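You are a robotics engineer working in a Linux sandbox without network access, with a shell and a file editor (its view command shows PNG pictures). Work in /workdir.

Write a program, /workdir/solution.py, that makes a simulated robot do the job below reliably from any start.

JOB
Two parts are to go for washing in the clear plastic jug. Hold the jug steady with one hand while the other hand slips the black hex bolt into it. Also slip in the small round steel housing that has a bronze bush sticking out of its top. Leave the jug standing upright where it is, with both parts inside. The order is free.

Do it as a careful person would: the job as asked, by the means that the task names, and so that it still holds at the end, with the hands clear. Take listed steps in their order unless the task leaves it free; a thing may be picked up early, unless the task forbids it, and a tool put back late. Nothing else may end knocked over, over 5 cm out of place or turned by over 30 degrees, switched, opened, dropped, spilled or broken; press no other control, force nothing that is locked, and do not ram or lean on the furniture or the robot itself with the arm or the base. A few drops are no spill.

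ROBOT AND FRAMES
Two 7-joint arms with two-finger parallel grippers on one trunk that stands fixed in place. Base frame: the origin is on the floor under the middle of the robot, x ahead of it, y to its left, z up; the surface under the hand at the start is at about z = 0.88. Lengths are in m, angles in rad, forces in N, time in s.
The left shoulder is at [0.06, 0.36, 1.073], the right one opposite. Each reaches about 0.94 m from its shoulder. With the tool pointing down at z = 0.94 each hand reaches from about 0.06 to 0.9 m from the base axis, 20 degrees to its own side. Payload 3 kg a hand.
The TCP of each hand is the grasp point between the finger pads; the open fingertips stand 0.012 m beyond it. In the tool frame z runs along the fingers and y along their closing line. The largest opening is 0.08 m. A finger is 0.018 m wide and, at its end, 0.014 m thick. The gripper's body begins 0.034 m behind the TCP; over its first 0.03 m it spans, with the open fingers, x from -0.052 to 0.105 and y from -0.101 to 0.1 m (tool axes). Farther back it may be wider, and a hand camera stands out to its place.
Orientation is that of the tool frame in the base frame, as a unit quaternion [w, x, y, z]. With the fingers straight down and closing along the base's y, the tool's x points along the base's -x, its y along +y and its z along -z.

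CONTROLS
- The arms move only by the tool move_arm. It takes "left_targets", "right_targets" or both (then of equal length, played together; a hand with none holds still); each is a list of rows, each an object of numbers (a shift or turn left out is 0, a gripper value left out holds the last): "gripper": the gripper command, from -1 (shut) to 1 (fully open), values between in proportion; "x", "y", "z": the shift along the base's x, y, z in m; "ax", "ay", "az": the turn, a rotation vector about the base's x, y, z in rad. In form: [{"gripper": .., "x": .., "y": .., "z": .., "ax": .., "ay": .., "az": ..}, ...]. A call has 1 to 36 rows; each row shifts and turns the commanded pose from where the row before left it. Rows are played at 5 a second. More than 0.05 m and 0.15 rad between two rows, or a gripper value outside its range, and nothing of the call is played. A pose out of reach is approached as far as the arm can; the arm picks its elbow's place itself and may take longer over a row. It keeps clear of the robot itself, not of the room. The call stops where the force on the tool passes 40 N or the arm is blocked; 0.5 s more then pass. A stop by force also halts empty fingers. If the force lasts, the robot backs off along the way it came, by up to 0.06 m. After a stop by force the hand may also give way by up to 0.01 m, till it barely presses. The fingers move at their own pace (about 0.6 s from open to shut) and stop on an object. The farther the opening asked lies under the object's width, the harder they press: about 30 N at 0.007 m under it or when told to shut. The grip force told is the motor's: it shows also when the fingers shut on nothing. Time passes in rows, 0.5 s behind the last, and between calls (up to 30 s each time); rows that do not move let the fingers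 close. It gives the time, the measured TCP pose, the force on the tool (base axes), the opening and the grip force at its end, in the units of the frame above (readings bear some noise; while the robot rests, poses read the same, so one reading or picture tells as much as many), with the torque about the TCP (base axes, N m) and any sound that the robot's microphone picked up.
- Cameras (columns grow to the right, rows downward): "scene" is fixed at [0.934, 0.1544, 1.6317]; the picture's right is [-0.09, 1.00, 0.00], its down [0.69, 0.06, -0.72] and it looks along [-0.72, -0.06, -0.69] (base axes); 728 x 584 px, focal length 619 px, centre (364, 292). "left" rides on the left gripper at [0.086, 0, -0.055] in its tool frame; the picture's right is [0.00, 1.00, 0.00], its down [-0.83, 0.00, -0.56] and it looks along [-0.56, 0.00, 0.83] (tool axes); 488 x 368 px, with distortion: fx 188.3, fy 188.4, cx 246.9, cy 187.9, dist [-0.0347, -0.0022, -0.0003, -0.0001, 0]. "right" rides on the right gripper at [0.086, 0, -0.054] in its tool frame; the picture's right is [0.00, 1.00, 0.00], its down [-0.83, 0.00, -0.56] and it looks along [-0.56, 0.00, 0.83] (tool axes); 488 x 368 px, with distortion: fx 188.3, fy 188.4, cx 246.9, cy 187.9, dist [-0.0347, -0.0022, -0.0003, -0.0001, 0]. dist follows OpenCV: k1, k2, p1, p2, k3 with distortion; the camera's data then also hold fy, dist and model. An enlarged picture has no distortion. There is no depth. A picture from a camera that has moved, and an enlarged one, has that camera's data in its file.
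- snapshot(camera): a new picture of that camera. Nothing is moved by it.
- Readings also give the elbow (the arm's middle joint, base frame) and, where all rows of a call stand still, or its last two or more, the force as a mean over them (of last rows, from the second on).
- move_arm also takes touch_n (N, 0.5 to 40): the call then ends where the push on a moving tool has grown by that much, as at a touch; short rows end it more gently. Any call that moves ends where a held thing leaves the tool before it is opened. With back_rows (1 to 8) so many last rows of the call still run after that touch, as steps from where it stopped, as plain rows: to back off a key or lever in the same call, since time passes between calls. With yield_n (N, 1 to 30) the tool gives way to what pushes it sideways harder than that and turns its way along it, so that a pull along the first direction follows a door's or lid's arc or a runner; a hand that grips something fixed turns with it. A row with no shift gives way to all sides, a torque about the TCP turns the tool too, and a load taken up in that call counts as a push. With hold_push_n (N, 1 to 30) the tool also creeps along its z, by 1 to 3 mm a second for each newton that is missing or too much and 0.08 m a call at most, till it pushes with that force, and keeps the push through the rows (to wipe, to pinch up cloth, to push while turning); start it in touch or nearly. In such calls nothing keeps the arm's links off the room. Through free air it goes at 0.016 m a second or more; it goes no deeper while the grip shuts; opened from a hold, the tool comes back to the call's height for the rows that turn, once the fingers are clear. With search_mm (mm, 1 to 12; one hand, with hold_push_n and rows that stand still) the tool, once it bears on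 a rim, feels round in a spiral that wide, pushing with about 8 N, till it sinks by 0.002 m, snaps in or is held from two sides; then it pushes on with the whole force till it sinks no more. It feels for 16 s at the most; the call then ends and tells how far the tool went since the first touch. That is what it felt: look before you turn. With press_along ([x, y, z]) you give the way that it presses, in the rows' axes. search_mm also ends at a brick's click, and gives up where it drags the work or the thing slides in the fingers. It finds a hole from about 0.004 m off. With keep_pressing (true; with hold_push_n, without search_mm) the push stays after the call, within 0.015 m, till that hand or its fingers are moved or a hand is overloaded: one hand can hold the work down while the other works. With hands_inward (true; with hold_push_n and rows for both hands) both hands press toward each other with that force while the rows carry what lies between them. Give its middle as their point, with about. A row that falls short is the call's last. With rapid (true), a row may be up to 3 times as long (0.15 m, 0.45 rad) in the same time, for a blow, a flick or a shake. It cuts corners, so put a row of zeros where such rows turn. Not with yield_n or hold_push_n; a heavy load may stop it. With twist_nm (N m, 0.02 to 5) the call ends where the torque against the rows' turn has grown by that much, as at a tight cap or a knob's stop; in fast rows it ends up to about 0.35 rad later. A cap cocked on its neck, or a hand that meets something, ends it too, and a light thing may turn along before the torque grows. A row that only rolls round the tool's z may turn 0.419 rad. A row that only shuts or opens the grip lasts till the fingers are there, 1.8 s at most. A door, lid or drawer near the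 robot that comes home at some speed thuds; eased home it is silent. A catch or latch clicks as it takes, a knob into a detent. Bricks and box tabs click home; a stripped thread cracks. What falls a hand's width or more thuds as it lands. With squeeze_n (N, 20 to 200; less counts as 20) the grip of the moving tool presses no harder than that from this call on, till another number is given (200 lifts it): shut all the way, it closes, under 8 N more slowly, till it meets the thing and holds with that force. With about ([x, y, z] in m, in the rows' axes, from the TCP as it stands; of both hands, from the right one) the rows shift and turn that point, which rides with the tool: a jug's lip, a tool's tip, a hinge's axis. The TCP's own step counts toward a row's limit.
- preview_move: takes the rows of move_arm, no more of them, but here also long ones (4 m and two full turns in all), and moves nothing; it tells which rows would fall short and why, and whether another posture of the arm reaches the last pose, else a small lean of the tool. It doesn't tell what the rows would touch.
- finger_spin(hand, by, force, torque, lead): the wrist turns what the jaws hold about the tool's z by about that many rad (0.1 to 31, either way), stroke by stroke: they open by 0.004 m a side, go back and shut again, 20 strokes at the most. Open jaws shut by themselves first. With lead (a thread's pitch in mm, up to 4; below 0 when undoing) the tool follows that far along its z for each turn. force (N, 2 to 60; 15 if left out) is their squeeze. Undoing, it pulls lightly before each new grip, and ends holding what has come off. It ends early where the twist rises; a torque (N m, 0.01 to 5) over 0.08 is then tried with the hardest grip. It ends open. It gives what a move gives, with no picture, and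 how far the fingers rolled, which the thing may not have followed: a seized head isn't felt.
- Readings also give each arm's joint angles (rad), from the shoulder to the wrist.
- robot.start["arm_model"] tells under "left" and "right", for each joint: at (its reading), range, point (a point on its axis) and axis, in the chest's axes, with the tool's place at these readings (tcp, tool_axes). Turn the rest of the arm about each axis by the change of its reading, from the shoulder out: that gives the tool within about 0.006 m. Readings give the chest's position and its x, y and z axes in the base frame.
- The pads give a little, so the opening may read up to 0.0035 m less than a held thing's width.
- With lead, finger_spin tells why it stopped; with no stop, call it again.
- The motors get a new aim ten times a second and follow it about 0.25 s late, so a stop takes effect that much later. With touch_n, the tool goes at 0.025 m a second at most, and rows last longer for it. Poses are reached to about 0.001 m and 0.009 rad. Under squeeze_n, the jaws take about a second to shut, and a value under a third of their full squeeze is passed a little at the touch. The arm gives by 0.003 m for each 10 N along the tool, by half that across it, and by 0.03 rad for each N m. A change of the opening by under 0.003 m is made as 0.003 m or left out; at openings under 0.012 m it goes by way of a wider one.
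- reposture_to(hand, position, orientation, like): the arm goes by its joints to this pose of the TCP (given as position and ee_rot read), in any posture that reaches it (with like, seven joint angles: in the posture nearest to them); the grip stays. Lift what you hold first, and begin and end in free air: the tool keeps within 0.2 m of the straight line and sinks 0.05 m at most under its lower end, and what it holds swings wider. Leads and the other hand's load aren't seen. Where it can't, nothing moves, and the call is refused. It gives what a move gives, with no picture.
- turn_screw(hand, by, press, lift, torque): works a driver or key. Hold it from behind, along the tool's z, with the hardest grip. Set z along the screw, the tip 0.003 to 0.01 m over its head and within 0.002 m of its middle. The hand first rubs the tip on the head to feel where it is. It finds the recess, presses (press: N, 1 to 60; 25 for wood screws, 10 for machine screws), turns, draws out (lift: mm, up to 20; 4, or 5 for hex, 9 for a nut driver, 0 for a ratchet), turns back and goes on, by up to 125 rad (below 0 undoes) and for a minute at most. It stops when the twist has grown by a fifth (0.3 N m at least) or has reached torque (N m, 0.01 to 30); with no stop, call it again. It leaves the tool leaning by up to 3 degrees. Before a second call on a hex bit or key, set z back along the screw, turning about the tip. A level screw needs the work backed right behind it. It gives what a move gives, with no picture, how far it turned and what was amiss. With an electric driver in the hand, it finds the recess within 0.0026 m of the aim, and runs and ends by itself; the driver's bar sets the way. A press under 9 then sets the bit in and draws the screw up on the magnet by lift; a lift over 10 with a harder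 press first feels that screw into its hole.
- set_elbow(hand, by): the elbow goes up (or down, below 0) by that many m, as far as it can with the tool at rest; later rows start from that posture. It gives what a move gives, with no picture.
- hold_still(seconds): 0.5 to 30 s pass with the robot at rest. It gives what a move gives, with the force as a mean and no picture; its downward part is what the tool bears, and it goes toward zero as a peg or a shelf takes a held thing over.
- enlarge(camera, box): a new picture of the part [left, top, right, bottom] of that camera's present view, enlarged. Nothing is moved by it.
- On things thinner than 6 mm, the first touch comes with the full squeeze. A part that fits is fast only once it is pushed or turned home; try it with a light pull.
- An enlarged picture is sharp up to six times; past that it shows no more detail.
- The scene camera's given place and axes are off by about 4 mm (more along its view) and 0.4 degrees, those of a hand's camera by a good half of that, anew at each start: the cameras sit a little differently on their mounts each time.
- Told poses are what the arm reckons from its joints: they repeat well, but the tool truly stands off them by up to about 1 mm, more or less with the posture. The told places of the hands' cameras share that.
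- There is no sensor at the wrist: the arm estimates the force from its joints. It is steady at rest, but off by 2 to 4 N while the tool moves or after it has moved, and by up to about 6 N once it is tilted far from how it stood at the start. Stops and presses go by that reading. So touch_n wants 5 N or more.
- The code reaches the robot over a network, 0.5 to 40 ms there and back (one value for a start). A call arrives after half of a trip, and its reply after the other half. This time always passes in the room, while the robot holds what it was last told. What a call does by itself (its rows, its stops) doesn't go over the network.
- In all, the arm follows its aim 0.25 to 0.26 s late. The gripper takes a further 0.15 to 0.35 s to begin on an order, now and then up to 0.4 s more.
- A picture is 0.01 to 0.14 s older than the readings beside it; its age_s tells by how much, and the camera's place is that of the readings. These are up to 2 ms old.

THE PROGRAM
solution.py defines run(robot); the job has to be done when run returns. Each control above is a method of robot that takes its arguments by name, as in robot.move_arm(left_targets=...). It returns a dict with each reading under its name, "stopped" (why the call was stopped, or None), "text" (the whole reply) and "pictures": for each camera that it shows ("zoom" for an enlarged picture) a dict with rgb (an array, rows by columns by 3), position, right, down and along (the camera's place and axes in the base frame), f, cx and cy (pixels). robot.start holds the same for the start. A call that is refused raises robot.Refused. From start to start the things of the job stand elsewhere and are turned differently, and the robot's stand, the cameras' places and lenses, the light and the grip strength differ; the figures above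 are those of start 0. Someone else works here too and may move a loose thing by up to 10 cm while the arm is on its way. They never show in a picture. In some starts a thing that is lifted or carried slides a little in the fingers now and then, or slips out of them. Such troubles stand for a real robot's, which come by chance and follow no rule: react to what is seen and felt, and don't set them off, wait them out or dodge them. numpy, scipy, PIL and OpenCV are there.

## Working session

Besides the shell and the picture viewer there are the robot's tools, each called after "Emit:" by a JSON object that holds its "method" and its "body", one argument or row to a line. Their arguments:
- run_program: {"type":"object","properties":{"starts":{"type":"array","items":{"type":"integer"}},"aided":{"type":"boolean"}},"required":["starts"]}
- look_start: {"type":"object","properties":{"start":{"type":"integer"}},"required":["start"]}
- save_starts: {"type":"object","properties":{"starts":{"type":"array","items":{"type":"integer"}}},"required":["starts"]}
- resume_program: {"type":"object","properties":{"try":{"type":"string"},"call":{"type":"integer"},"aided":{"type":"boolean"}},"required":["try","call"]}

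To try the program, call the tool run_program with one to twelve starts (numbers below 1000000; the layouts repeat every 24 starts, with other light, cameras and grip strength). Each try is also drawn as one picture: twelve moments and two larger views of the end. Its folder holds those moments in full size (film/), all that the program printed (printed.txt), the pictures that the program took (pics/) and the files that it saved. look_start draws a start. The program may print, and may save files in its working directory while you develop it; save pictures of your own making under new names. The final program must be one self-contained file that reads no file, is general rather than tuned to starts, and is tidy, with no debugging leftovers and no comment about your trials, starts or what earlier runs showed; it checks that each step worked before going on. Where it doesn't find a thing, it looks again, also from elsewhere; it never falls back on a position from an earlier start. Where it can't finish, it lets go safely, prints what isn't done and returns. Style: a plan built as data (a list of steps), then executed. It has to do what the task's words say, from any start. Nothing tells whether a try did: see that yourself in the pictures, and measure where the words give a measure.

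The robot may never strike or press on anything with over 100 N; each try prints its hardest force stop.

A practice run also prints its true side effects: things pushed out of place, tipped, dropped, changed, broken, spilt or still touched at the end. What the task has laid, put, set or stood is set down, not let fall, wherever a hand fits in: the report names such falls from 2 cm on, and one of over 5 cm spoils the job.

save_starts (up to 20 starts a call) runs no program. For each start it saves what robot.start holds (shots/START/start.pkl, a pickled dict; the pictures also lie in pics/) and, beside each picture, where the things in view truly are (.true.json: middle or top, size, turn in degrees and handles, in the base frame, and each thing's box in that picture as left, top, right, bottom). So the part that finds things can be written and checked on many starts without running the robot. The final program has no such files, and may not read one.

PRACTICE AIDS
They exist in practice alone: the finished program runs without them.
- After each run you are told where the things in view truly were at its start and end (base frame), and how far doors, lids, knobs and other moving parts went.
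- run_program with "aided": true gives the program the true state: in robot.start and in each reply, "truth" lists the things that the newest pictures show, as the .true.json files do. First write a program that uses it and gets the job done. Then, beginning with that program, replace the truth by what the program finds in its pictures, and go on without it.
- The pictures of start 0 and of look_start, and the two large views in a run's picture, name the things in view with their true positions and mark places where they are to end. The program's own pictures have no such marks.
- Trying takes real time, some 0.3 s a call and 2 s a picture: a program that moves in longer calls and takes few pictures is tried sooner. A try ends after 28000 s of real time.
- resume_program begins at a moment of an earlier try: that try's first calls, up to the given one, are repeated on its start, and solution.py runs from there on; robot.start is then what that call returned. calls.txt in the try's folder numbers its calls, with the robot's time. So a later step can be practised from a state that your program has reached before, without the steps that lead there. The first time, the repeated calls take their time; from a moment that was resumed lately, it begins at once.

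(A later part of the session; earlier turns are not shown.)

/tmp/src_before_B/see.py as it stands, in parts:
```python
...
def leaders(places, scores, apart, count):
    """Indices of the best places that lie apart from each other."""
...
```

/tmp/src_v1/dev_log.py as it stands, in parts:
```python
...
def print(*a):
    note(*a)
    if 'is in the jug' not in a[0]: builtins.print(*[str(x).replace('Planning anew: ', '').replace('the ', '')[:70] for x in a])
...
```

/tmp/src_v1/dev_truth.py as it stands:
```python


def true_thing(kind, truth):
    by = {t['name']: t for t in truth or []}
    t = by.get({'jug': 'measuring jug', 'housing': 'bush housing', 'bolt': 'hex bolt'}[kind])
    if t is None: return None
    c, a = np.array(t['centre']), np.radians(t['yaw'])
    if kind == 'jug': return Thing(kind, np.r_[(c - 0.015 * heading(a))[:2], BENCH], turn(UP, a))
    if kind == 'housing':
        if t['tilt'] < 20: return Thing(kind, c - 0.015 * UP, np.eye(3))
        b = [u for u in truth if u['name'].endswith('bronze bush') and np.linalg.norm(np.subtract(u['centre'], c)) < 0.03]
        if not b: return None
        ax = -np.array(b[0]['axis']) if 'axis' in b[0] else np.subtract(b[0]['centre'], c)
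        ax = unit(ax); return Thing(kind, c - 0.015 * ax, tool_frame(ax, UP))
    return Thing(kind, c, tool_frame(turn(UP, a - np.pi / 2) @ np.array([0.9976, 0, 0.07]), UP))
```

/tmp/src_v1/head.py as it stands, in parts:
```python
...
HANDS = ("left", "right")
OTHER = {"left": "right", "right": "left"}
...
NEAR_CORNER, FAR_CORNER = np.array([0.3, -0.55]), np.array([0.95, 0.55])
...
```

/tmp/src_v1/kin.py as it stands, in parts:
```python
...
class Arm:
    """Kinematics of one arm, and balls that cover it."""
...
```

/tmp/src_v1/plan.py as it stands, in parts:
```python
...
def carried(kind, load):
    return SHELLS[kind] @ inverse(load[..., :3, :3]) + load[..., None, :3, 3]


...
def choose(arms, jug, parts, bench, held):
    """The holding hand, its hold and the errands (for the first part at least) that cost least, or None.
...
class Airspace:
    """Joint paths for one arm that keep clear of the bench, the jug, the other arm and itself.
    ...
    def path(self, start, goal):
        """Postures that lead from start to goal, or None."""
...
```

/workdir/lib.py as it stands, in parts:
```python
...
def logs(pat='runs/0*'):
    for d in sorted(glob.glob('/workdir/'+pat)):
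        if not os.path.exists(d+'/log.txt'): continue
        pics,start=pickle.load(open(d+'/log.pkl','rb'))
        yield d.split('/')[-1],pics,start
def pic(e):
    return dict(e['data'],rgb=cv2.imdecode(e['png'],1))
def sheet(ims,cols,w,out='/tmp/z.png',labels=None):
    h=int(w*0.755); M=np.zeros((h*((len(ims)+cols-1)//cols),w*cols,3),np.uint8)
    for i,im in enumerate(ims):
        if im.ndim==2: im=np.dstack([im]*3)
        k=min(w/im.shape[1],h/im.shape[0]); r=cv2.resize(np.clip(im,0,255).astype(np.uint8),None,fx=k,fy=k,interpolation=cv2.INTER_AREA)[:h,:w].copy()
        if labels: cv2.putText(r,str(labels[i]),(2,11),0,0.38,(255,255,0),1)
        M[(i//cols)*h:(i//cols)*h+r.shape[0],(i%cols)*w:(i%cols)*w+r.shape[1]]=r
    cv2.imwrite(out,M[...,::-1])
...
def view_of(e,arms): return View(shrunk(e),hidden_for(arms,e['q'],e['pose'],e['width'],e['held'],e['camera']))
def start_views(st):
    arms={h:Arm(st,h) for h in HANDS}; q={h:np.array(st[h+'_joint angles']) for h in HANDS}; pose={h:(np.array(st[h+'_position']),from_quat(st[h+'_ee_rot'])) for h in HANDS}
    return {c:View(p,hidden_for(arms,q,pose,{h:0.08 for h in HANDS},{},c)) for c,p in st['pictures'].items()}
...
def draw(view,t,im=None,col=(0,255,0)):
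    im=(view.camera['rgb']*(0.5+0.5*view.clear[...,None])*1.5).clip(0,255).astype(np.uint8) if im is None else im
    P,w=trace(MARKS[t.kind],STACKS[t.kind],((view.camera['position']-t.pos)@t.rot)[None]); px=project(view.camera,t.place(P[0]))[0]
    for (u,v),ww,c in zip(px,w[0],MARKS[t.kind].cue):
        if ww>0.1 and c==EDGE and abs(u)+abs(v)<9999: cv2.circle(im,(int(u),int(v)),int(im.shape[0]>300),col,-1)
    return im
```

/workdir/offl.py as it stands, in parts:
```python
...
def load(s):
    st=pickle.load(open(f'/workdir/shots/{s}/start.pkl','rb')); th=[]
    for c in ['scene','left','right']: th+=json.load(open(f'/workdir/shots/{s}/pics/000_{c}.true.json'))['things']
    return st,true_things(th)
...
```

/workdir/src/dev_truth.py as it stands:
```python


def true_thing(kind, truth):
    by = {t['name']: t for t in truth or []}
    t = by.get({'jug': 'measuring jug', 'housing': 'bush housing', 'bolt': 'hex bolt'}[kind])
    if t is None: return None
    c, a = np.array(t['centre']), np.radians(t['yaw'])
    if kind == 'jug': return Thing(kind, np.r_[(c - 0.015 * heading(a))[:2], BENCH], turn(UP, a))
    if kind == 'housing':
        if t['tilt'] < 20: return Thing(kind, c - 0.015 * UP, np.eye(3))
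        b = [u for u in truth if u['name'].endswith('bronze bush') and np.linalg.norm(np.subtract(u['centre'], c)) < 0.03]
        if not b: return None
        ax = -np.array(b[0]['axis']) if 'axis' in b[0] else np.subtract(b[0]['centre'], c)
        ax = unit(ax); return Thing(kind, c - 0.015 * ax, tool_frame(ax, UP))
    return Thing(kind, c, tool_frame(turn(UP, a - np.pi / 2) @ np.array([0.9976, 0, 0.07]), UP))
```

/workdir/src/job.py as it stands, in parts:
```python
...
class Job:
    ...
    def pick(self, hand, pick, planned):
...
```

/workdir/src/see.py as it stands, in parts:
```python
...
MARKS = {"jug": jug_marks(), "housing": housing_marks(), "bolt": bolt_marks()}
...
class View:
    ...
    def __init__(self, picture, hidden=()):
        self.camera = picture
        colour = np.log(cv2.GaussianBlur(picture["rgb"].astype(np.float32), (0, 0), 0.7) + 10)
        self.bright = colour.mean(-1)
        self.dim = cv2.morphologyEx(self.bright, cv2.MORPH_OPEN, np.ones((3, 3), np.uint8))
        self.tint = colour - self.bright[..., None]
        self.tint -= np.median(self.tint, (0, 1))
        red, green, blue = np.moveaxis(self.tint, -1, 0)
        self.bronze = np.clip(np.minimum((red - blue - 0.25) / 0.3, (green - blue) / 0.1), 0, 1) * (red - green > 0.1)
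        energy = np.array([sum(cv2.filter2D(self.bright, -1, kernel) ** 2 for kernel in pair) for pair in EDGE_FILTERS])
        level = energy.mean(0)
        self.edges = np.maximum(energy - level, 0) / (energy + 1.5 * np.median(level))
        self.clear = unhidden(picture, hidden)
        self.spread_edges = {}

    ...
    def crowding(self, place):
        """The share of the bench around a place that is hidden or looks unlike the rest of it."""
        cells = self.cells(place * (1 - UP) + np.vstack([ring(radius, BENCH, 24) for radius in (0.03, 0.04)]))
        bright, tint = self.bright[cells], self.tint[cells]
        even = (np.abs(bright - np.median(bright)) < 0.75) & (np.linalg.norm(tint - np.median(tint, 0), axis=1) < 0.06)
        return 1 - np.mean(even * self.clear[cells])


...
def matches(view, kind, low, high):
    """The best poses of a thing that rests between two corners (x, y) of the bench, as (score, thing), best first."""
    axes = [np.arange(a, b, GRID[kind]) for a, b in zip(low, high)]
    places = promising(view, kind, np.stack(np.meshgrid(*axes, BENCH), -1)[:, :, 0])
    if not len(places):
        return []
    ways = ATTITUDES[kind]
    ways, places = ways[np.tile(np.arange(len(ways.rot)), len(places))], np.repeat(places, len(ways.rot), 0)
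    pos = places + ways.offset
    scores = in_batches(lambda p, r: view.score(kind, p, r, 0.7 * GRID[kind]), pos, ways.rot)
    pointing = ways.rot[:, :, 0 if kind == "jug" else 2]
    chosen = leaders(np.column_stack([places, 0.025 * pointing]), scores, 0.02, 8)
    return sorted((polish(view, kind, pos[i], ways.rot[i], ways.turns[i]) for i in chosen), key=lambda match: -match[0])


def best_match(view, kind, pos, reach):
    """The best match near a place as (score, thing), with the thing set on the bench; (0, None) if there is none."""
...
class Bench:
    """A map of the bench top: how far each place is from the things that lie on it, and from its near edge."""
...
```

```bash
cd /workdir; cat /sys/fs/cgroup/memory.events /sys/fs/cgroup/memory.max /sys/fs/cgroup/memory.peak 2>&1; dmesg 2>&1 | tail -5; free -m; grep -v "confirm\|see jug" runs/016_start35/log.txt | cut -c1-330 | sed -n 12,50p
```

```text
cat: /sys/fs/cgroup/memory.events: No such file or directory
cat: /sys/fs/cgroup/memory.max: No such file or directory
cat: /sys/fs/cgroup/memory.peak: No such file or directory
bash: line 124: dmesg: command not found
               total        used        free      shared  buff/cache   available
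Mem:            3984         364        3296          13         547        3620
Swap:              0           0           0
      see housing scene d1.13 0.68 err 6 0 off 16 at [0.379 0.175 0.88 ] [0. 0. 1.] c13
      see bolt scene d1.02 0.61 err 5 0 off 9 at [0.557 0.053 0.889] [ 1.   -0.02  0.07] c14
      see bolt left d0.49 0.72 err 3 1 off 9 at [0.563 0.055 0.889] [ 1.   -0.03  0.07] c15
      see bolt right d0.51 0.67 err 7 4 off 9 at [0.566 0.046 0.889] [ 0.99 -0.08  0.07] c16
[1s c16] plan
     ['stand_by', 'hold', 'pick', 'slip_in', 'make_room', 'stand_by', 'pick', 'stand_by', 'hold', 'slip_in'] 9.6s cpu
[1s c16] stand_by right pos[ 0.636 -0.071  0.992] z[ 0.46 -0.73 -0.5 ] w0.022 c0.9 pos[0.379 0.175 0.906] z[ 0.48  0.13 -0.87] w0.049 c1.7
[49s c17] hold left pos[ 0.636 -0.071  0.992] z[ 0.46 -0.73 -0.5 ] w0.022 c0.9
[63s c27] take left jug pos[ 0.633 -0.075  0.992] z[ 0.49 -0.72 -0.5 ] w0.022 c0.9
     width 0.0212 20.8
[68s c29] pick right pos[0.379 0.175 0.906] z[ 0.48  0.13 -0.87] w0.049 c1.7
Planning anew: the right hand was stopped on its way.
[80s c32] plan
     ['pick', 'slip_in', 'make_room', 'stand_by', 'pick', 'stand_by', 'hold', 'slip_in'] 9.1s cpu
[80s c32] pick right pos[0.379 0.175 0.906] z[ 0.25  0.43 -0.87] w0.049 c3.4
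      see housing right d0.22 0.72 err 1 0 off 6 at [0.385 0.172 0.88 ] [0. 0. 1.] c37
      truth bush housing [0.381, 0.117, 0.895] -107.0 0 after move_arm
      see housing right d0.14 0.37 err 19 113 off 55 at [0.389 0.134 0.914] [-0.29 -0.87 -0.4 ] c40
      truth bush housing [0.379, 0.087, 0.895] -107.0 0 after enlarge
      see housing scene d1.11 0.19 err 113 113 off 85 at [0.376 0.2   0.914] [-0.81  0.43 -0.4 ] c41
Planning anew: the right hand does not see the housing in its place.
[100s c41] plan
     ['find'] 0.0s cpu
[100s c41] find ['housing']
      see housing right d0.20 0.75 err 2 0 off 2 at [0.379 0.085 0.88 ] [0. 0. 1.] c46
      see housing scene d1.04 0.49 err 575 113 off 553 at [ 0.654 -0.418  0.914] [ 0.03  0.92 -0.4 ] c47
      see housing left d0.35 0.55 err 554 113 off 553 at [ 0.694 -0.369  0.914] [-0.92 -0.03 -0.4 ] c48
      see housing scene d1.05 0.46 err 565 113 off 587 at [ 0.638 -0.416  0.914] [ 0.11  0.91 -0.4 ] c49
      see housing left d0.38 0.49 err 576 113 off 587 at [ 0.692 -0.397  0.914] [-0.92 -0.03 -0.4 ] c50
      see housing right d0.20 0.75 err 1 0 off 20 at [0.379 0.086 0.88 ] [0. 0. 1.] c51
[102s c51] plan
     ['pick', 'slip_in', 'make_room', 'stand_by', 'pick', 'stand_by', 'hold', 'slip_in'] 8.3s cpu
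[102s c51] pick right pos[0.379 0.085 0.905] z[ 0.18  0.18 -0.97] w0.049 c0.9
      see housing right d0.20 0.79 err 6 0 off 2 at [0.382 0.092 0.88 ] [0. 0. 1.] c56
      see housing right d0.16 0.81 err 8 0 off 6 at [0.384 0.093 0.88 ] [0. 0. 1.] c59
[136s c59] take right housing pos[0.384 0.093 0.905] z[ 0.18  0.18 -0.97] w0.049 c0.9
     width 0.0478 21.3
[142s c62] slip_in right
      ! move_arm call 73 None heard: thud {'left': ([0.6323, -0.076, 0.9921], 0.0212, [-0.5, 0.3, -3.5]), 'right': ([0.712, -0.1107, 1.0282], 0.0586, [1.8, 2.3, 1.3])}
```

```bash
cd /workdir; grep -v "see jug" runs/016_start43/log.txt | cut -c1-170 | sed -n 17,100p
```

```text
     ['stand_by', 'pick', 'stand_by', 'hold', 'slip_in', 'pick', 'slip_in'] 11.6s cpu
[1s c13] stand_by left pos[0.458 0.082 0.905] z[-0.22 -0.13 -0.97] w0.049 c0.2
[54s c14] pick right pos[0.458 0.082 0.905] z[-0.22 -0.13 -0.97] w0.049 c0.2
      see housing right d0.20 0.75 err 1 0 off 4 at [0.456 0.085 0.88 ] [0. 0. 1.] c18
      truth bush housing [0.517, 0.134, 0.895] 152.0 0 after move_arm
      see housing right d0.16 0.33 err 33 113 off 78 at [0.497 0.108 0.914] [ 0.25  0.88 -0.4 ] c21
      see housing scene d0.94 0.28 err 46 113 off 78 at [0.474 0.118 0.914] [ 0.57  0.72 -0.4 ] c22
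Planning anew: the right hand does not see the housing in its place.
[62s c22] plan
     ['find'] 0.0s cpu
[62s c22] find ['housing']
      see housing scene d0.95 0.82 err 7 0 off 7 at [0.515 0.141 0.88 ] [0. 0. 1.] c27
      see housing right d0.20 0.80 err 1 0 off 7 at [0.517 0.133 0.88 ] [0. 0. 1.] c28
     confirm housing 3.60
[64s c28] plan
     ['stand_by', 'hold', 'pick', 'slip_in', 'pick', 'slip_in'] 12.8s cpu
[64s c28] stand_by right pos[ 0.455 -0.027  0.992] z[ 0.76 -0.42 -0.5 ] w0.022 c1.8 pos[0.517 0.133 0.905] z[-0.25 -0.07 -0.97] w0.049 c0.8
[89s c29] hold left pos[ 0.455 -0.027  0.992] z[ 0.76 -0.42 -0.5 ] w0.022 c1.8
[107s c42] take left jug pos[ 0.455 -0.027  0.992] z[ 0.76 -0.42 -0.5 ] w0.022 c1.8
     width 0.0214 17.6
[112s c44] pick right pos[0.517 0.133 0.905] z[-0.25 -0.07 -0.97] w0.049 c0.8
      truth measuring jug [0.499, -0.094, 0.952] 124.0 0 after reposture_to
      see housing right d0.20 0.76 err 3 0 off 1 at [0.514 0.134 0.88 ] [0. 0. 1.] c48
      see housing right d0.16 0.75 err 4 0 off 3 at [0.513 0.134 0.88 ] [0. 0. 1.] c51
[121s c51] take right housing pos[0.513 0.134 0.905] z[-0.25 -0.07 -0.97] w0.049 c0.8
     width 0.048 30.1
[128s c54] slip_in right
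      truth measuring jug [0.498, -0.096, 0.953] 122.0 0 after reposture_to
      ! move_arm call 62 None heard: thud {'left': ([0.4549, -0.0271, 0.9925], 0.0211, [1.7, -0.8, 2.4]), 'right': ([0.5013, -0.1051, 1.0278], 0.0589, [-1.2, -0.2, 1.2])}
     filled True
[140s c64] pick right pos[0.665 0.05  0.894] z[ 0.  0. -1.] w0.012 c0.3
      see bolt right d0.18 0.47 err 7 20 off 3 at [0.665 0.046 0.889] [ 0.93 -0.35  0.07] c68
      see bolt scene d0.87 0.28 err 31 100 off 3 at [0.663 0.083 0.889] [-0.19 -0.98  0.07] c69
      see bolt left d0.29 0.52 err 15 3 off 3 at [0.648 0.05  0.889] [1.   0.04 0.07] c70
Planning anew: the right hand does not see the bolt in its place.
[145s c70] plan
     ['find'] 0.0s cpu
[145s c70] find ['bolt']
      see bolt left d0.30 0.55 err 8 2 off 8 at [0.655 0.05  0.889] [1.   0.02 0.07] c75
      see bolt right d0.18 0.51 err 1 0 off 8 at [0.661 0.053 0.889] [ 1.   -0.01  0.07] c76
     confirm bolt 1.27
      see bolt scene d0.93 0.42 err 226 87 off 227 at [0.633 0.276 0.889] [0.07 0.99 0.07] c77
      see bolt right d0.28 0.41 err 204 90 off 227 at [0.636 0.254 0.889] [0.01 1.   0.07] c78
     confirm bolt 0.00
      see bolt scene d0.87 0.19 err 174 24 off 160 at [0.744 0.205 0.889] [ 0.91 -0.42  0.07] c79
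      see bolt left d0.41 0.41 err 158 30 off 160 at [0.728 0.195 0.889] [ 0.85 -0.52  0.07] c80
      see bolt right d0.21 0.38 err 171 5 off 160 at [0.764 0.189 0.889] [ 0.99 -0.1   0.07] c81
     confirm bolt 0.00
      see bolt left d0.60 0.38 err 472 96 off 495 at [ 0.909 -0.35   0.889] [-0.13 -0.99  0.07] c82
     confirm bolt 0.00
[148s c82] plan
     ['pick', 'slip_in'] 0.8s cpu
[148s c82] pick right pos[0.656 0.05  0.894] z[ 0.  0. -1.] w0.012 c0.6
      see bolt right d0.19 0.51 err 5 14 off 8 at [0.665 0.056 0.889] [ 0.96 -0.26  0.07] c87
      see bolt scene d0.87 0.38 err 3 171 off 8 at [0.661 0.049 0.889] [-1.    0.07  0.07] c88
      see bolt left d0.30 0.55 err 10 2 off 8 at [0.652 0.05  0.889] [1.   0.02 0.07] c89
Planning anew: the right hand does not see the bolt in its place.
[165s c89] plan
     ['find'] 0.0s cpu
[165s c89] find ['bolt']
      see bolt scene d0.87 0.37 err 3 172 off 18 at [0.661 0.049 0.889] [-1.    0.06  0.07] c94
      see bolt left d0.30 0.55 err 8 2 off 18 at [0.654 0.051 0.889] [1.   0.02 0.07] c95
      see bolt right d0.18 0.48 err 6 1 off 18 at [0.656 0.05  0.889] [1.   0.   0.07] c96
     confirm bolt 0.69
      see bolt left d0.60 0.37 err 471 97 off 497 at [ 0.908 -0.349  0.889] [-0.15 -0.99  0.07] c97
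      see bolt right d0.58 0.39 err 506 81 off 497 at [ 0.906 -0.392  0.889] [ 0.13 -0.99  0.07] c98
     confirm bolt 0.00
      see bolt scene d0.88 0.14 err 166 151 off 166 at [0.721 0.207 0.889] [-0.87  0.48  0.07] c99
      see bolt left d0.41 0.39 err 156 29 off 166 at [0.729 0.193 0.889] [ 0.86 -0.51  0.07] c100
      see bolt right d0.27 0.42 err 160 39 off 166 at [0.72  0.201 0.889] [ 0.76 -0.65  0.07] c101
     confirm bolt 0.00
      see bolt left d0.50 0.33 err 398 89 off 412 at [ 0.796 -0.323  0.889] [ 0.   -1.    0.07] c102
     confirm bolt 0.00
[167s c102] look_over
      see bolt scene d0.87 0.64 err 7 0 off 7 at [0.662 0.059 0.889] [ 1.   -0.02  0.07] c109
      see bolt left d0.30 0.62 err 13 0 off 7 at [0.649 0.051 0.889] [ 1.   -0.02  0.07] c110
      see bolt right d0.37 0.65 err 6 3 off 7 at [0.663 0.046 0.889] [ 1.   -0.07  0.07] c111
     confirm bolt 3.07
[182s c111] plan
     ['pick', 'slip_in'] 0.8s cpu
[182s c111] pick right pos[0.664 0.046 0.894] z[ 0.  0. -1.] w0.012 c2.0
      see bolt right d0.18 0.55 err 9 1 off 6 at [0.67  0.049 0.889] [ 1.   -0.03  0.07] c114
      see bolt right d0.15 0.47 err 2 5 off 9 at [0.663 0.051 0.889] [ 0.99 -0.1   0.07] c117
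[196s c118] take right bolt pos[0.664 0.051 0.894] z[ 0. -0. -1.] w0.012 c2.0
```

```bash
cd /workdir; export OMP_NUM_THREADS=1 OPENBLAS_NUM_THREADS=1; cat > /tmp/a.py <<'E'
exec(open('/workdir/lib.py').read())
ims=[];lab=[]
for run,ns in (('016_start43',(68,69,70,87,114,117)),('016_start35',(47,48,50))):
  for name,pics,st in logs('runs/'+run):
    arms={h:Arm(st,h) for h in HANDS}
    for e in pics:
        if e['n'] in ns:
            kind=e['tag'].split()[-1]
            v=view_of(e,arms); t=true_thing(kind,e['truth'])
            if run.endswith('35'): ims.append(pic(e)['rgb']); lab.append(e['n']); continue
            s,b=best_match(v,kind,t.pos,0.035)
            im=draw(v,t); im=draw(v,b,im,(255,0,0)); ims.append(im); lab.append(f"{e['n']} {s:.2f} {v.crowding(b.pos):.2f}")
sheet(ims,3,500,labels=lab)
E
python3 /tmp/a.py; sed -n 28,36p runs/016_start35/calls.txt
```

```text
28 66.2 s move_arm
29 67.7 s move_arm
30 70.7 s reposture_to
31 76.3 s move_arm
32 79.7 s move_arm
33 91.4 s reposture_to
34 93.6 s reposture_to
35 95.2 s reposture_to
36 96.3 s move_arm
```

View /tmp/z.png

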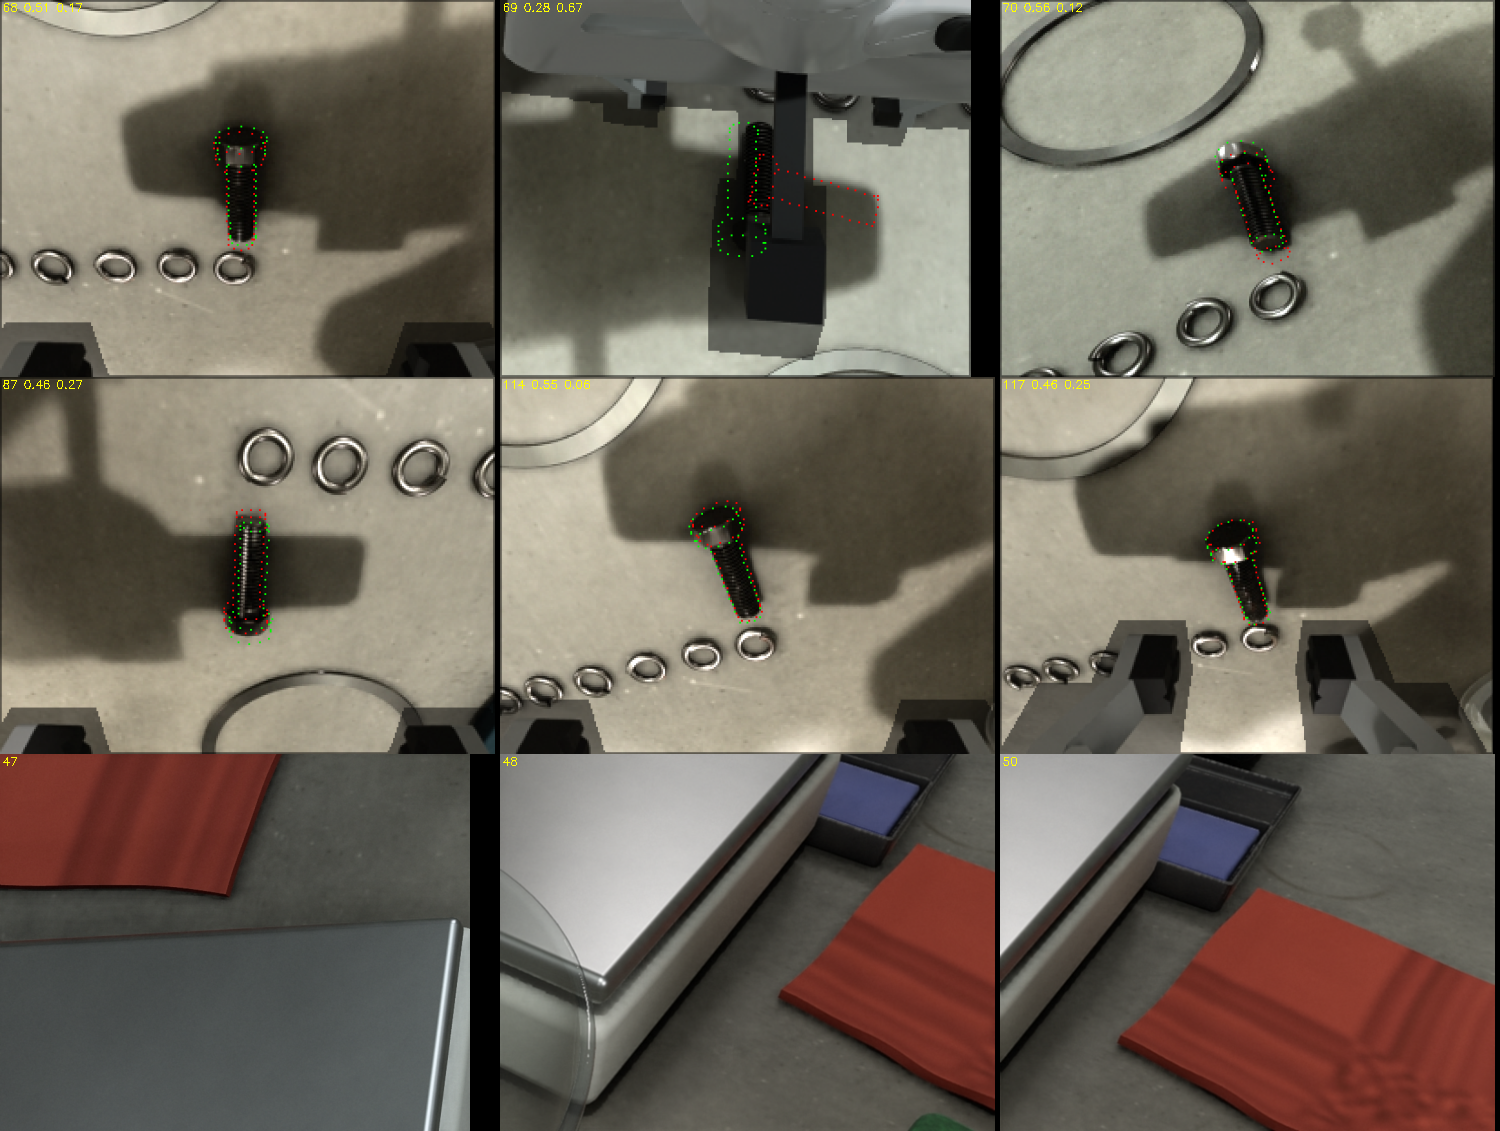

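```bash
cd /workdir; export OMP_NUM_THREADS=1 OPENBLAS_NUM_THREADS=1; python3 - <<'E'
s=open('src/see.py').read()
s=s.replace("""        self.bronze = np.clip(np.minimum((red - blue - 0.25) / 0.3, (green - blue) / 0.1), 0, 1) * (red - green > 0.1)
""","""        self.bronze = np.clip(np.minimum((red - blue - 0.25) / 0.3, (green - blue - 0.35 * (red - green)) / 0.1), 0, 1) * (red - green > 0.1)
""")
s=s.replace("(np.abs(bright - np.median(bright)) < 0.75)","(np.abs(bright - np.median(bright)) < 1.1)")
s=s.replace("""    chosen = leaders(np.column_stack([places, 0.025 * pointing]), scores, 0.02, 8)
""","""    chosen = {i for apart in (0.02, 0.008) for i in leaders(np.column_stack([places, 0.025 * pointing]), scores, apart, 8)}
""")
open('src/see.py','w').write(s)
E
python3 tbolt.py; python3 tbolt2.py; cat tclose.py
```

```text
504
191 287 163.41686153411865
far 132 score [0.47 0.57 0.64 0.67 0.71] along [ 2.7  9.4 14.7] across [ 2.7  6.2 11.9] flipped 4 ang [ 1.   3.6 10. ]
near 59 score [0.49 0.5  0.55 0.62 0.71] along [1.7 3.5 9.1] across [1.5 2.9 3.9] flipped 0 ang [ 0.7  1.9 14. ]
false [0.51 0.51 0.51 0.5  0.5  0.49 0.49 0.49 0.49 0.48 0.48 0.48 0.48 0.47
 0.46 0.45]
true crowd [0.02 0.04 0.06 0.1  0.27]
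false [(0.51, 0.48), (0.51, 0.12), (0.51, 0.25), (0.5, 0.12), (0.5, 0.12), (0.49, 0.15), (0.49, 0.21), (0.49, 0.1), (0.49, 0.15), (0.48, 0.54), (0.48, 0.67), (0.48, 0.17), (0.48, 0.35), (0.47, 0.79), (0.46, 0.25), (0.45, 0.44), (0.45, 0.27), (0.44, 0.27), (0.44, 0.56), (0.44, 0.4), (0.44, 0.48), (0.44, 0.46), (0.44, 0.33), (0.44, 0.02), (0.44, 0.52), (0.44, 0.88), (0.44, 0.15), (0.44, 0.35), (0.44, 0.35), (0.43, 0.29), (0.43, 0.6), (0.43, 0.38), (0.43, 0.56), (0.42, 0.33), (0.42, 0.94), (0.42, 1.0), (0.42, 0.04), (0.42, 0.42), (0.42, 0.46), (0.42, 0.42), (0.42, 0.12), (0.42, 0.0), (0.41, 0.33), (0.41, 0.44), (0.41, 0.38), (0.41, 0.35), (0.41, 0.02), (0.41, 0.15), (0.41, 0.44), (0.41, 0.35)]
true low [(0.49, 0.19), (0.52, 0.21), (0.64, 0.19), (0.65, 0.27), (0.69, 0.19)]
exec(open('/workdir/lib.py').read())
kind=sys.argv[1]; pat=sys.argv[2] if len(sys.argv)>2 else 'runs/0*'; R=[]; bad=[]
for n,pics,st in logs(pat):
    arms={h:Arm(st,h) for h in HANDS}; cnt=0
    for e in pics:
        if e['name']!='zoom' or not e['tag'].endswith(kind): continue
        t=true_thing(kind,e['truth'])
        if t is None: continue
        cnt+=1
        if cnt>9: break
        v=view_of(e,arms); t0=time.time(); c=t.pos[:2]+0.0013
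        m=matches(v,kind,c-0.04,c+0.04)
        if not m: print(n,e['n'],'none'); continue
        d,a=err(m[0][1],t); false=max([s for s,u in m if err(u,t)[0]>15 or err(u,t)[1]>25],default=0)
        R.append((e['camera']=='scene',m[0][0],false,d,a,time.time()-t0))
        if d>(14 if e['camera']=='scene' else 5) or a>(4 if kind=='jug' else 8) or m[0][0]-false<0.02: bad.append((draw(v,m[0][1]),f"{n[1:3]}s{n[9:]} {e['n']} {m[0][0]:.2f}/{false:.2f} {d:.0f}mm {a:.0f}d"))
R=np.array(R); np.set_printoptions(precision=2,suppress=True,linewidth=150)
for sc in (0,1):
    r=R[R[:,0]==sc]; print('scene' if sc else 'hand',len(r))
    for i,nm in enumerate(['score','false','mm','deg','s']): print('  ',nm,np.percentile(r[:,i+1],[0,5,25,50,75,95,100]))
print(len(bad),'bad')
if bad: sheet([b[0] for b in bad[:12]],4,340,f'/tmp/{kind}.png',labels=[b[1] for b in bad[:12]])
```

View /tmp/z.png

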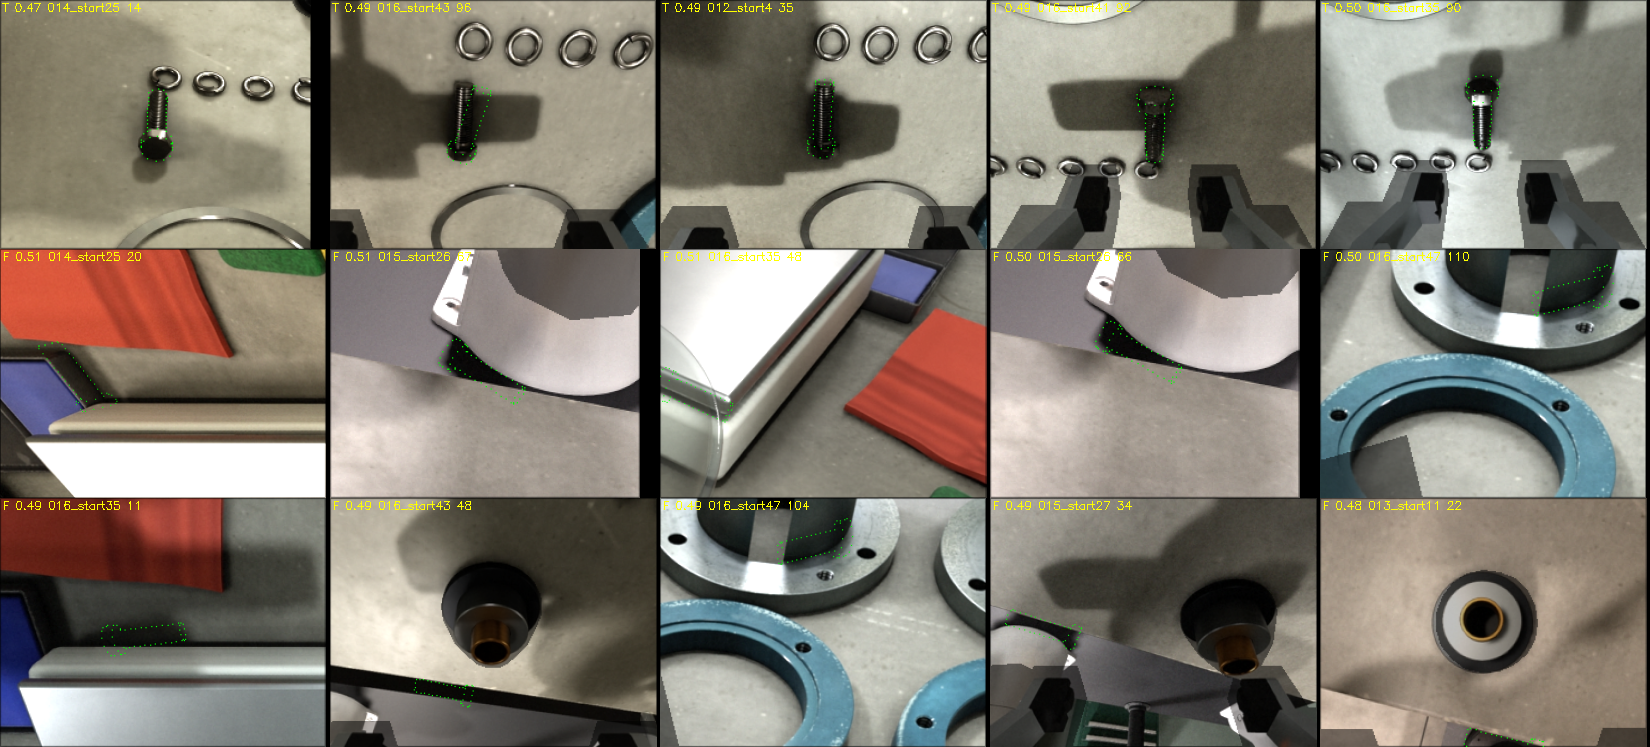

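```bash
cd /workdir; for s in 40 39; do echo "== $s"; grep -v "confirm\|see \|^     \[\|\] plan\|width\|truth bush\|truth hex" runs/016_start$s/log.txt | cut -c1-215 | sed -n 2,34p; done; grep -h "see jug" runs/016*/log.txt | awk '{k=($3=="drop")?"drop":($3=="scene")?"scene":(substr($4,2)+0<0.33?"near":(substr($4,2)+0<0.42?"vant":"far")); print k,$5,$7,$8}' | python3 -c "
import sys,numpy as np,collections
D=collections.defaultdict(list)
for l in sys.stdin:
    k,*v=l.split(); D[k].append([float(x) for x in v])
for k,v in D.items(): print(k,len(v),np.percentile(v,[0,10,50,90,100],axis=0).T.round(2).tolist())"
```

```text
== 40
      truth measuring jug [0.659, -0.068, 0.952] -7.0 0 after hold_still
[1s c13] stand_by left pos[ 0.726 -0.076  1.013] z[-0.21  0.44 -0.88] w0.022 c1.0 pos[0.451 0.01  0.905] z[ 0.22 -0.13 -0.97] w0.049 c0.3
[41s c14] hold right pos[ 0.726 -0.076  1.013] z[-0.21  0.44 -0.88] w0.022 c1.0
[52s c22] take right jug pos[ 0.727 -0.077  1.013] z[-0.2   0.44 -0.88] w0.022 c1.0
      truth measuring jug [0.659, -0.076, 0.953] 1.0 0 after move_arm
[57s c24] pick left pos[0.451 0.01  0.905] z[ 0.22 -0.13 -0.97] w0.049 c0.3
[64s c31] take left housing pos[0.451 0.006 0.905] z[ 0.22 -0.13 -0.97] w0.049 c0.3
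[72s c34] slip_in left
      ! reposture_to call 36 stopped (left hand): the held thing left the tool; the commanded pose is now the measured one False {'left': ([0.5194, 0.1255, 1.0154], 0.0001, [2.1, -1.8, -0.9]), 'right': ([0.727, -0.0
Planning anew: the housing has slipped from the left hand.
[76s c36] release left
[80s c38] find ['housing']
[81s c45] pick left pos[0.537 0.124 0.905] z[ 0.25 -0.07 -0.97] w0.049 c0.2
[103s c51] take left housing pos[0.538 0.124 0.905] z[ 0.25 -0.07 -0.97] w0.049 c0.2
      ! move_arm call 54 stopped in row 3 (left hand): the held thing left the tool; the commanded pose is now the measured one False {'left': ([0.53, 0.1263, 0.9353], 0.0232, [1.4, 0.6, -0.1]), 'right': ([0.7274, -
Planning anew: the housing has slipped from the left hand.
[110s c54] release left
      ! move_arm call 56 stopped in row 1 (left hand): the force on the tool changed by as much as was asked; the commanded pose now lies on the row's line, as far along as the tool got False {'left': ([0.5299, 0.12
[118s c59] find ['housing']
[119s c66] pick left pos[0.531 0.126 0.905] z[ 0.25 -0.07 -0.97] w0.049 c0.2
[144s c72] take left housing pos[0.53  0.127 0.905] z[ 0.25 -0.07 -0.97] w0.049 c0.2
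[150s c75] slip_in left
     filled True
[162s c84] pick left pos[0.659 0.103 0.896] z[ 0.25 -0.06 -0.97] w0.012 c2.0
[171s c92] take left bolt pos[0.663 0.104 0.896] z[ 0.25 -0.07 -0.97] w0.012 c2.0
[177s c95] slip_in left
     filled True
[188s c104] clear_hands
[188s c104] stand_by left
[194s c108] stand_by right
[198s c110] inspect
The housing is in the jug.
The bolt is in the jug.
== 39
      truth measuring jug [0.715, -0.119, 0.952] 159.0 0 after hold_still
[1s c13] stand_by right pos[ 0.638 -0.09   0.992] z[ 0.7  -0.51 -0.5 ] w0.022 c0.9 pos[0.374 0.185 0.906] z[ 0.5  -0.   -0.87] w0.049 c1.6
[50s c14] hold left pos[ 0.638 -0.09   0.992] z[ 0.7  -0.51 -0.5 ] w0.022 c0.9
[63s c24] take left jug pos[ 0.637 -0.093  0.992] z[ 0.71 -0.49 -0.5 ] w0.022 c0.9
[69s c26] pick right pos[0.374 0.185 0.906] z[ 0.5  -0.   -0.87] w0.049 c1.6
[81s c35] take right housing pos[0.379 0.183 0.906] z[ 0.5  -0.   -0.87] w0.049 c1.6
[88s c38] slip_in right
[92s c40] stand_by left pos[ 0.728 -0.134  1.027] z[-0.13  0.48 -0.87] w0.000 c1.3
Planning anew: the right hand could not get past the other.
[98s c43] stand_by right pos[ 0.637 -0.093  0.992] z[ 0.71 -0.49 -0.5 ] w0.022 c0.8 pos[ 0.723 -0.124  1.037] z[-0.35  0.35 -0.87] w0.000 c1.5
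      ! reposture_to call 44 stopped (right hand): the held thing left the tool; the commanded pose is now the measured one False {'left': ([0.5599, 0.1485, 1.24], 0.0521, [0.4, 0.5, -1.0]), 'right': ([0.3684, 0.065
Planning anew: the housing has slipped from the right hand.
[104s c44] release right
[110s c47] find ['housing']
[112s c54] stand_by left pos[ 0.789 -0.136  1.031] z[-0.22  0.89 -0.4 ] w0.003 c2.9 pos[0.369 0.122 0.903] z[ 0.  0. -1.] w0.049 c0.4
[135s c55] hold right pos[ 0.789 -0.136  1.031] z[-0.22  0.89 -0.4 ] w0.003 c2.9
[148s c64] take right jug pos[ 0.789 -0.13   1.031] z[-0.25  0.88 -0.4 ] w0.003 c2.9
      truth measuring jug [0.713, -0.12, 0.953] 162.0 0 after move_arm
[154s c66] pick left pos[0.369 0.122 0.903] z[ 0.  0. -1.] w0.049 c0.4
[162s c73] take left housing pos[0.369 0.126 0.903] z[ 0.  0. -1.] w0.049 c0.4
[168s c76] slip_in left
     filled True
[183s c87] pick left pos[0.56  0.046 0.894] z[ 0.  0. -1.] w0.012 c0.2
[192s c95] take left bolt pos[0.56  0.055 0.894] z[-0. -0. -1.] w0.012 c0.2
[198s c98] slip_in left
     filled True
[210s c108] clear_hands
[210s c108] stand_by left
[216s c112] stand_by right
[220s c115] inspect
The housing is in the jug.
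The bolt is in the jug.
scene 21 [[0.66, 0.69, 0.73, 0.76, 0.77], [1.0, 2.0, 5.0, 10.0, 12.0], [0.0, 0.0, 0.0, 1.0, 1.0]]
far 22 [[0.52, 0.56, 0.62, 0.67, 0.68], [1.0, 2.0, 2.5, 6.8, 7.0], [0.0, 0.0, 0.5, 1.0, 2.0]]
vant 17 [[0.52, 0.52, 0.55, 0.64, 0.66], [1.0, 1.0, 2.0, 4.4, 6.0], [0.0, 0.0, 0.0, 1.0, 2.0]]
near 17 [[0.52, 0.54, 0.56, 0.61, 0.62], [0.0, 1.0, 2.0, 3.0, 5.0], [0.0, 0.0, 0.0, 1.0, 1.0]]
drop 19 [[0.43, 0.45, 0.5, 0.53, 0.55], [1.0, 1.0, 4.0, 5.2, 6.0], [0.0, 0.0, 1.0, 2.2, 14.0]]
```

```bash
cd /workdir; export OMP_NUM_THREADS=1 OPENBLAS_NUM_THREADS=1; cat offl.py; cat > /tmp/m.py <<'E'
exec(open('/workdir/lib.py').read())
import tracemalloc,resource
from offl import load
st,T=load(17); arms={h:Arm(st,h) for h in HANDS}
def peak(name,f):
    tracemalloc.start(); t=time.time(); r=f(); print(name,tracemalloc.get_traced_memory()[1]>>20,'MB',round(time.time()-t,1),'s rss',resource.getrusage(0).ru_maxrss>>10); tracemalloc.stop(); return r
V=peak('views',lambda:start_views(st))
for k in MARKS: peak(k,lambda:[matches(v,k,NEAR_CORNER,FAR_CORNER) for v in V.values()])
B=peak('bench',lambda:Bench(V.values(),T.values()))
c=peak('choose',lambda:choose(arms,T['jug'],[T['housing'],T['bolt']],B,{}))
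h,hold,E=c; e=E[0]; a=OTHER[h]
S=Airspace(arms[a],arms[h],hold.q,T['jug'],B,carried('housing',e.pick.load)[::3])
peak('path',lambda:S.path(e.pick.q_back,e.drop.q_back))
E
python3 /tmp/m.py
```

```text
import pickle,time,json,sys
if 'View' not in globals(): exec(open('/workdir/lib.py').read())
def true_things(th):
    o={}
    for t in th:
        if t['name']=='measuring jug':
            a=np.radians(t['yaw']); c=np.array(t['centre'])-0.015*heading(a); c[2]=BENCH; o['jug']=Thing('jug',c,turn(UP,a))
        if t['name']=='bush housing': o['housing']=Thing('housing',np.array(t['centre'])-0.015*UP,np.eye(3))
        if t['name']=='hex bolt':
            ax=turn(UP,np.radians(t['yaw']-90))@np.array([0.9976,0,0.07]); o['bolt']=Thing('bolt',np.array(t['centre']),tool_frame(ax,UP))
    return o
def load(s):
    st=pickle.load(open(f'/workdir/shots/{s}/start.pkl','rb')); th=[]
    for c in ['scene','left','right']: th+=json.load(open(f'/workdir/shots/{s}/pics/000_{c}.true.json'))['things']
    return st,true_things(th)
def describe(arms,T,res):
    if res is None: return 'NONE'
    hand,hold,er=res; j=T['jug']
    s=f"{hand} w{hold.width:.3f} c{hold.cost:.1f}"
    for e in er: s+=f" | {e.kind} g{e.pick.group} early{int(e.early)} c{e.cost:.1f} pc{e.pick.cost:.1f}"
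    return s
def setup(s):
    st,T=load(s); return st,T,{h:Arm(st,h) for h in HANDS},Bench(start_views(st).values(),T.values())
def chosen(arms,T,bench): return choose(arms,T['jug'],[T['housing'],T['bolt']],bench,{})
if __name__=='__main__':
    for s in map(int,sys.argv[1:]):
        st,T,arms,bench=setup(s); t=time.time()
        print(s,describe(arms,T,chosen(arms,T,bench)),f'{time.time()-t:.0f}s',flush=True)
views 74 MB 0.7 s rss 176
jug 135 MB 2.6 s rss 293
housing 96 MB 7.8 s rss 361
bolt 50 MB 6.0 s rss 361
bench 7 MB 0.0 s rss 362
choose 340 MB 11.9 s rss 664
path 104 MB 0.6 s rss 664
```

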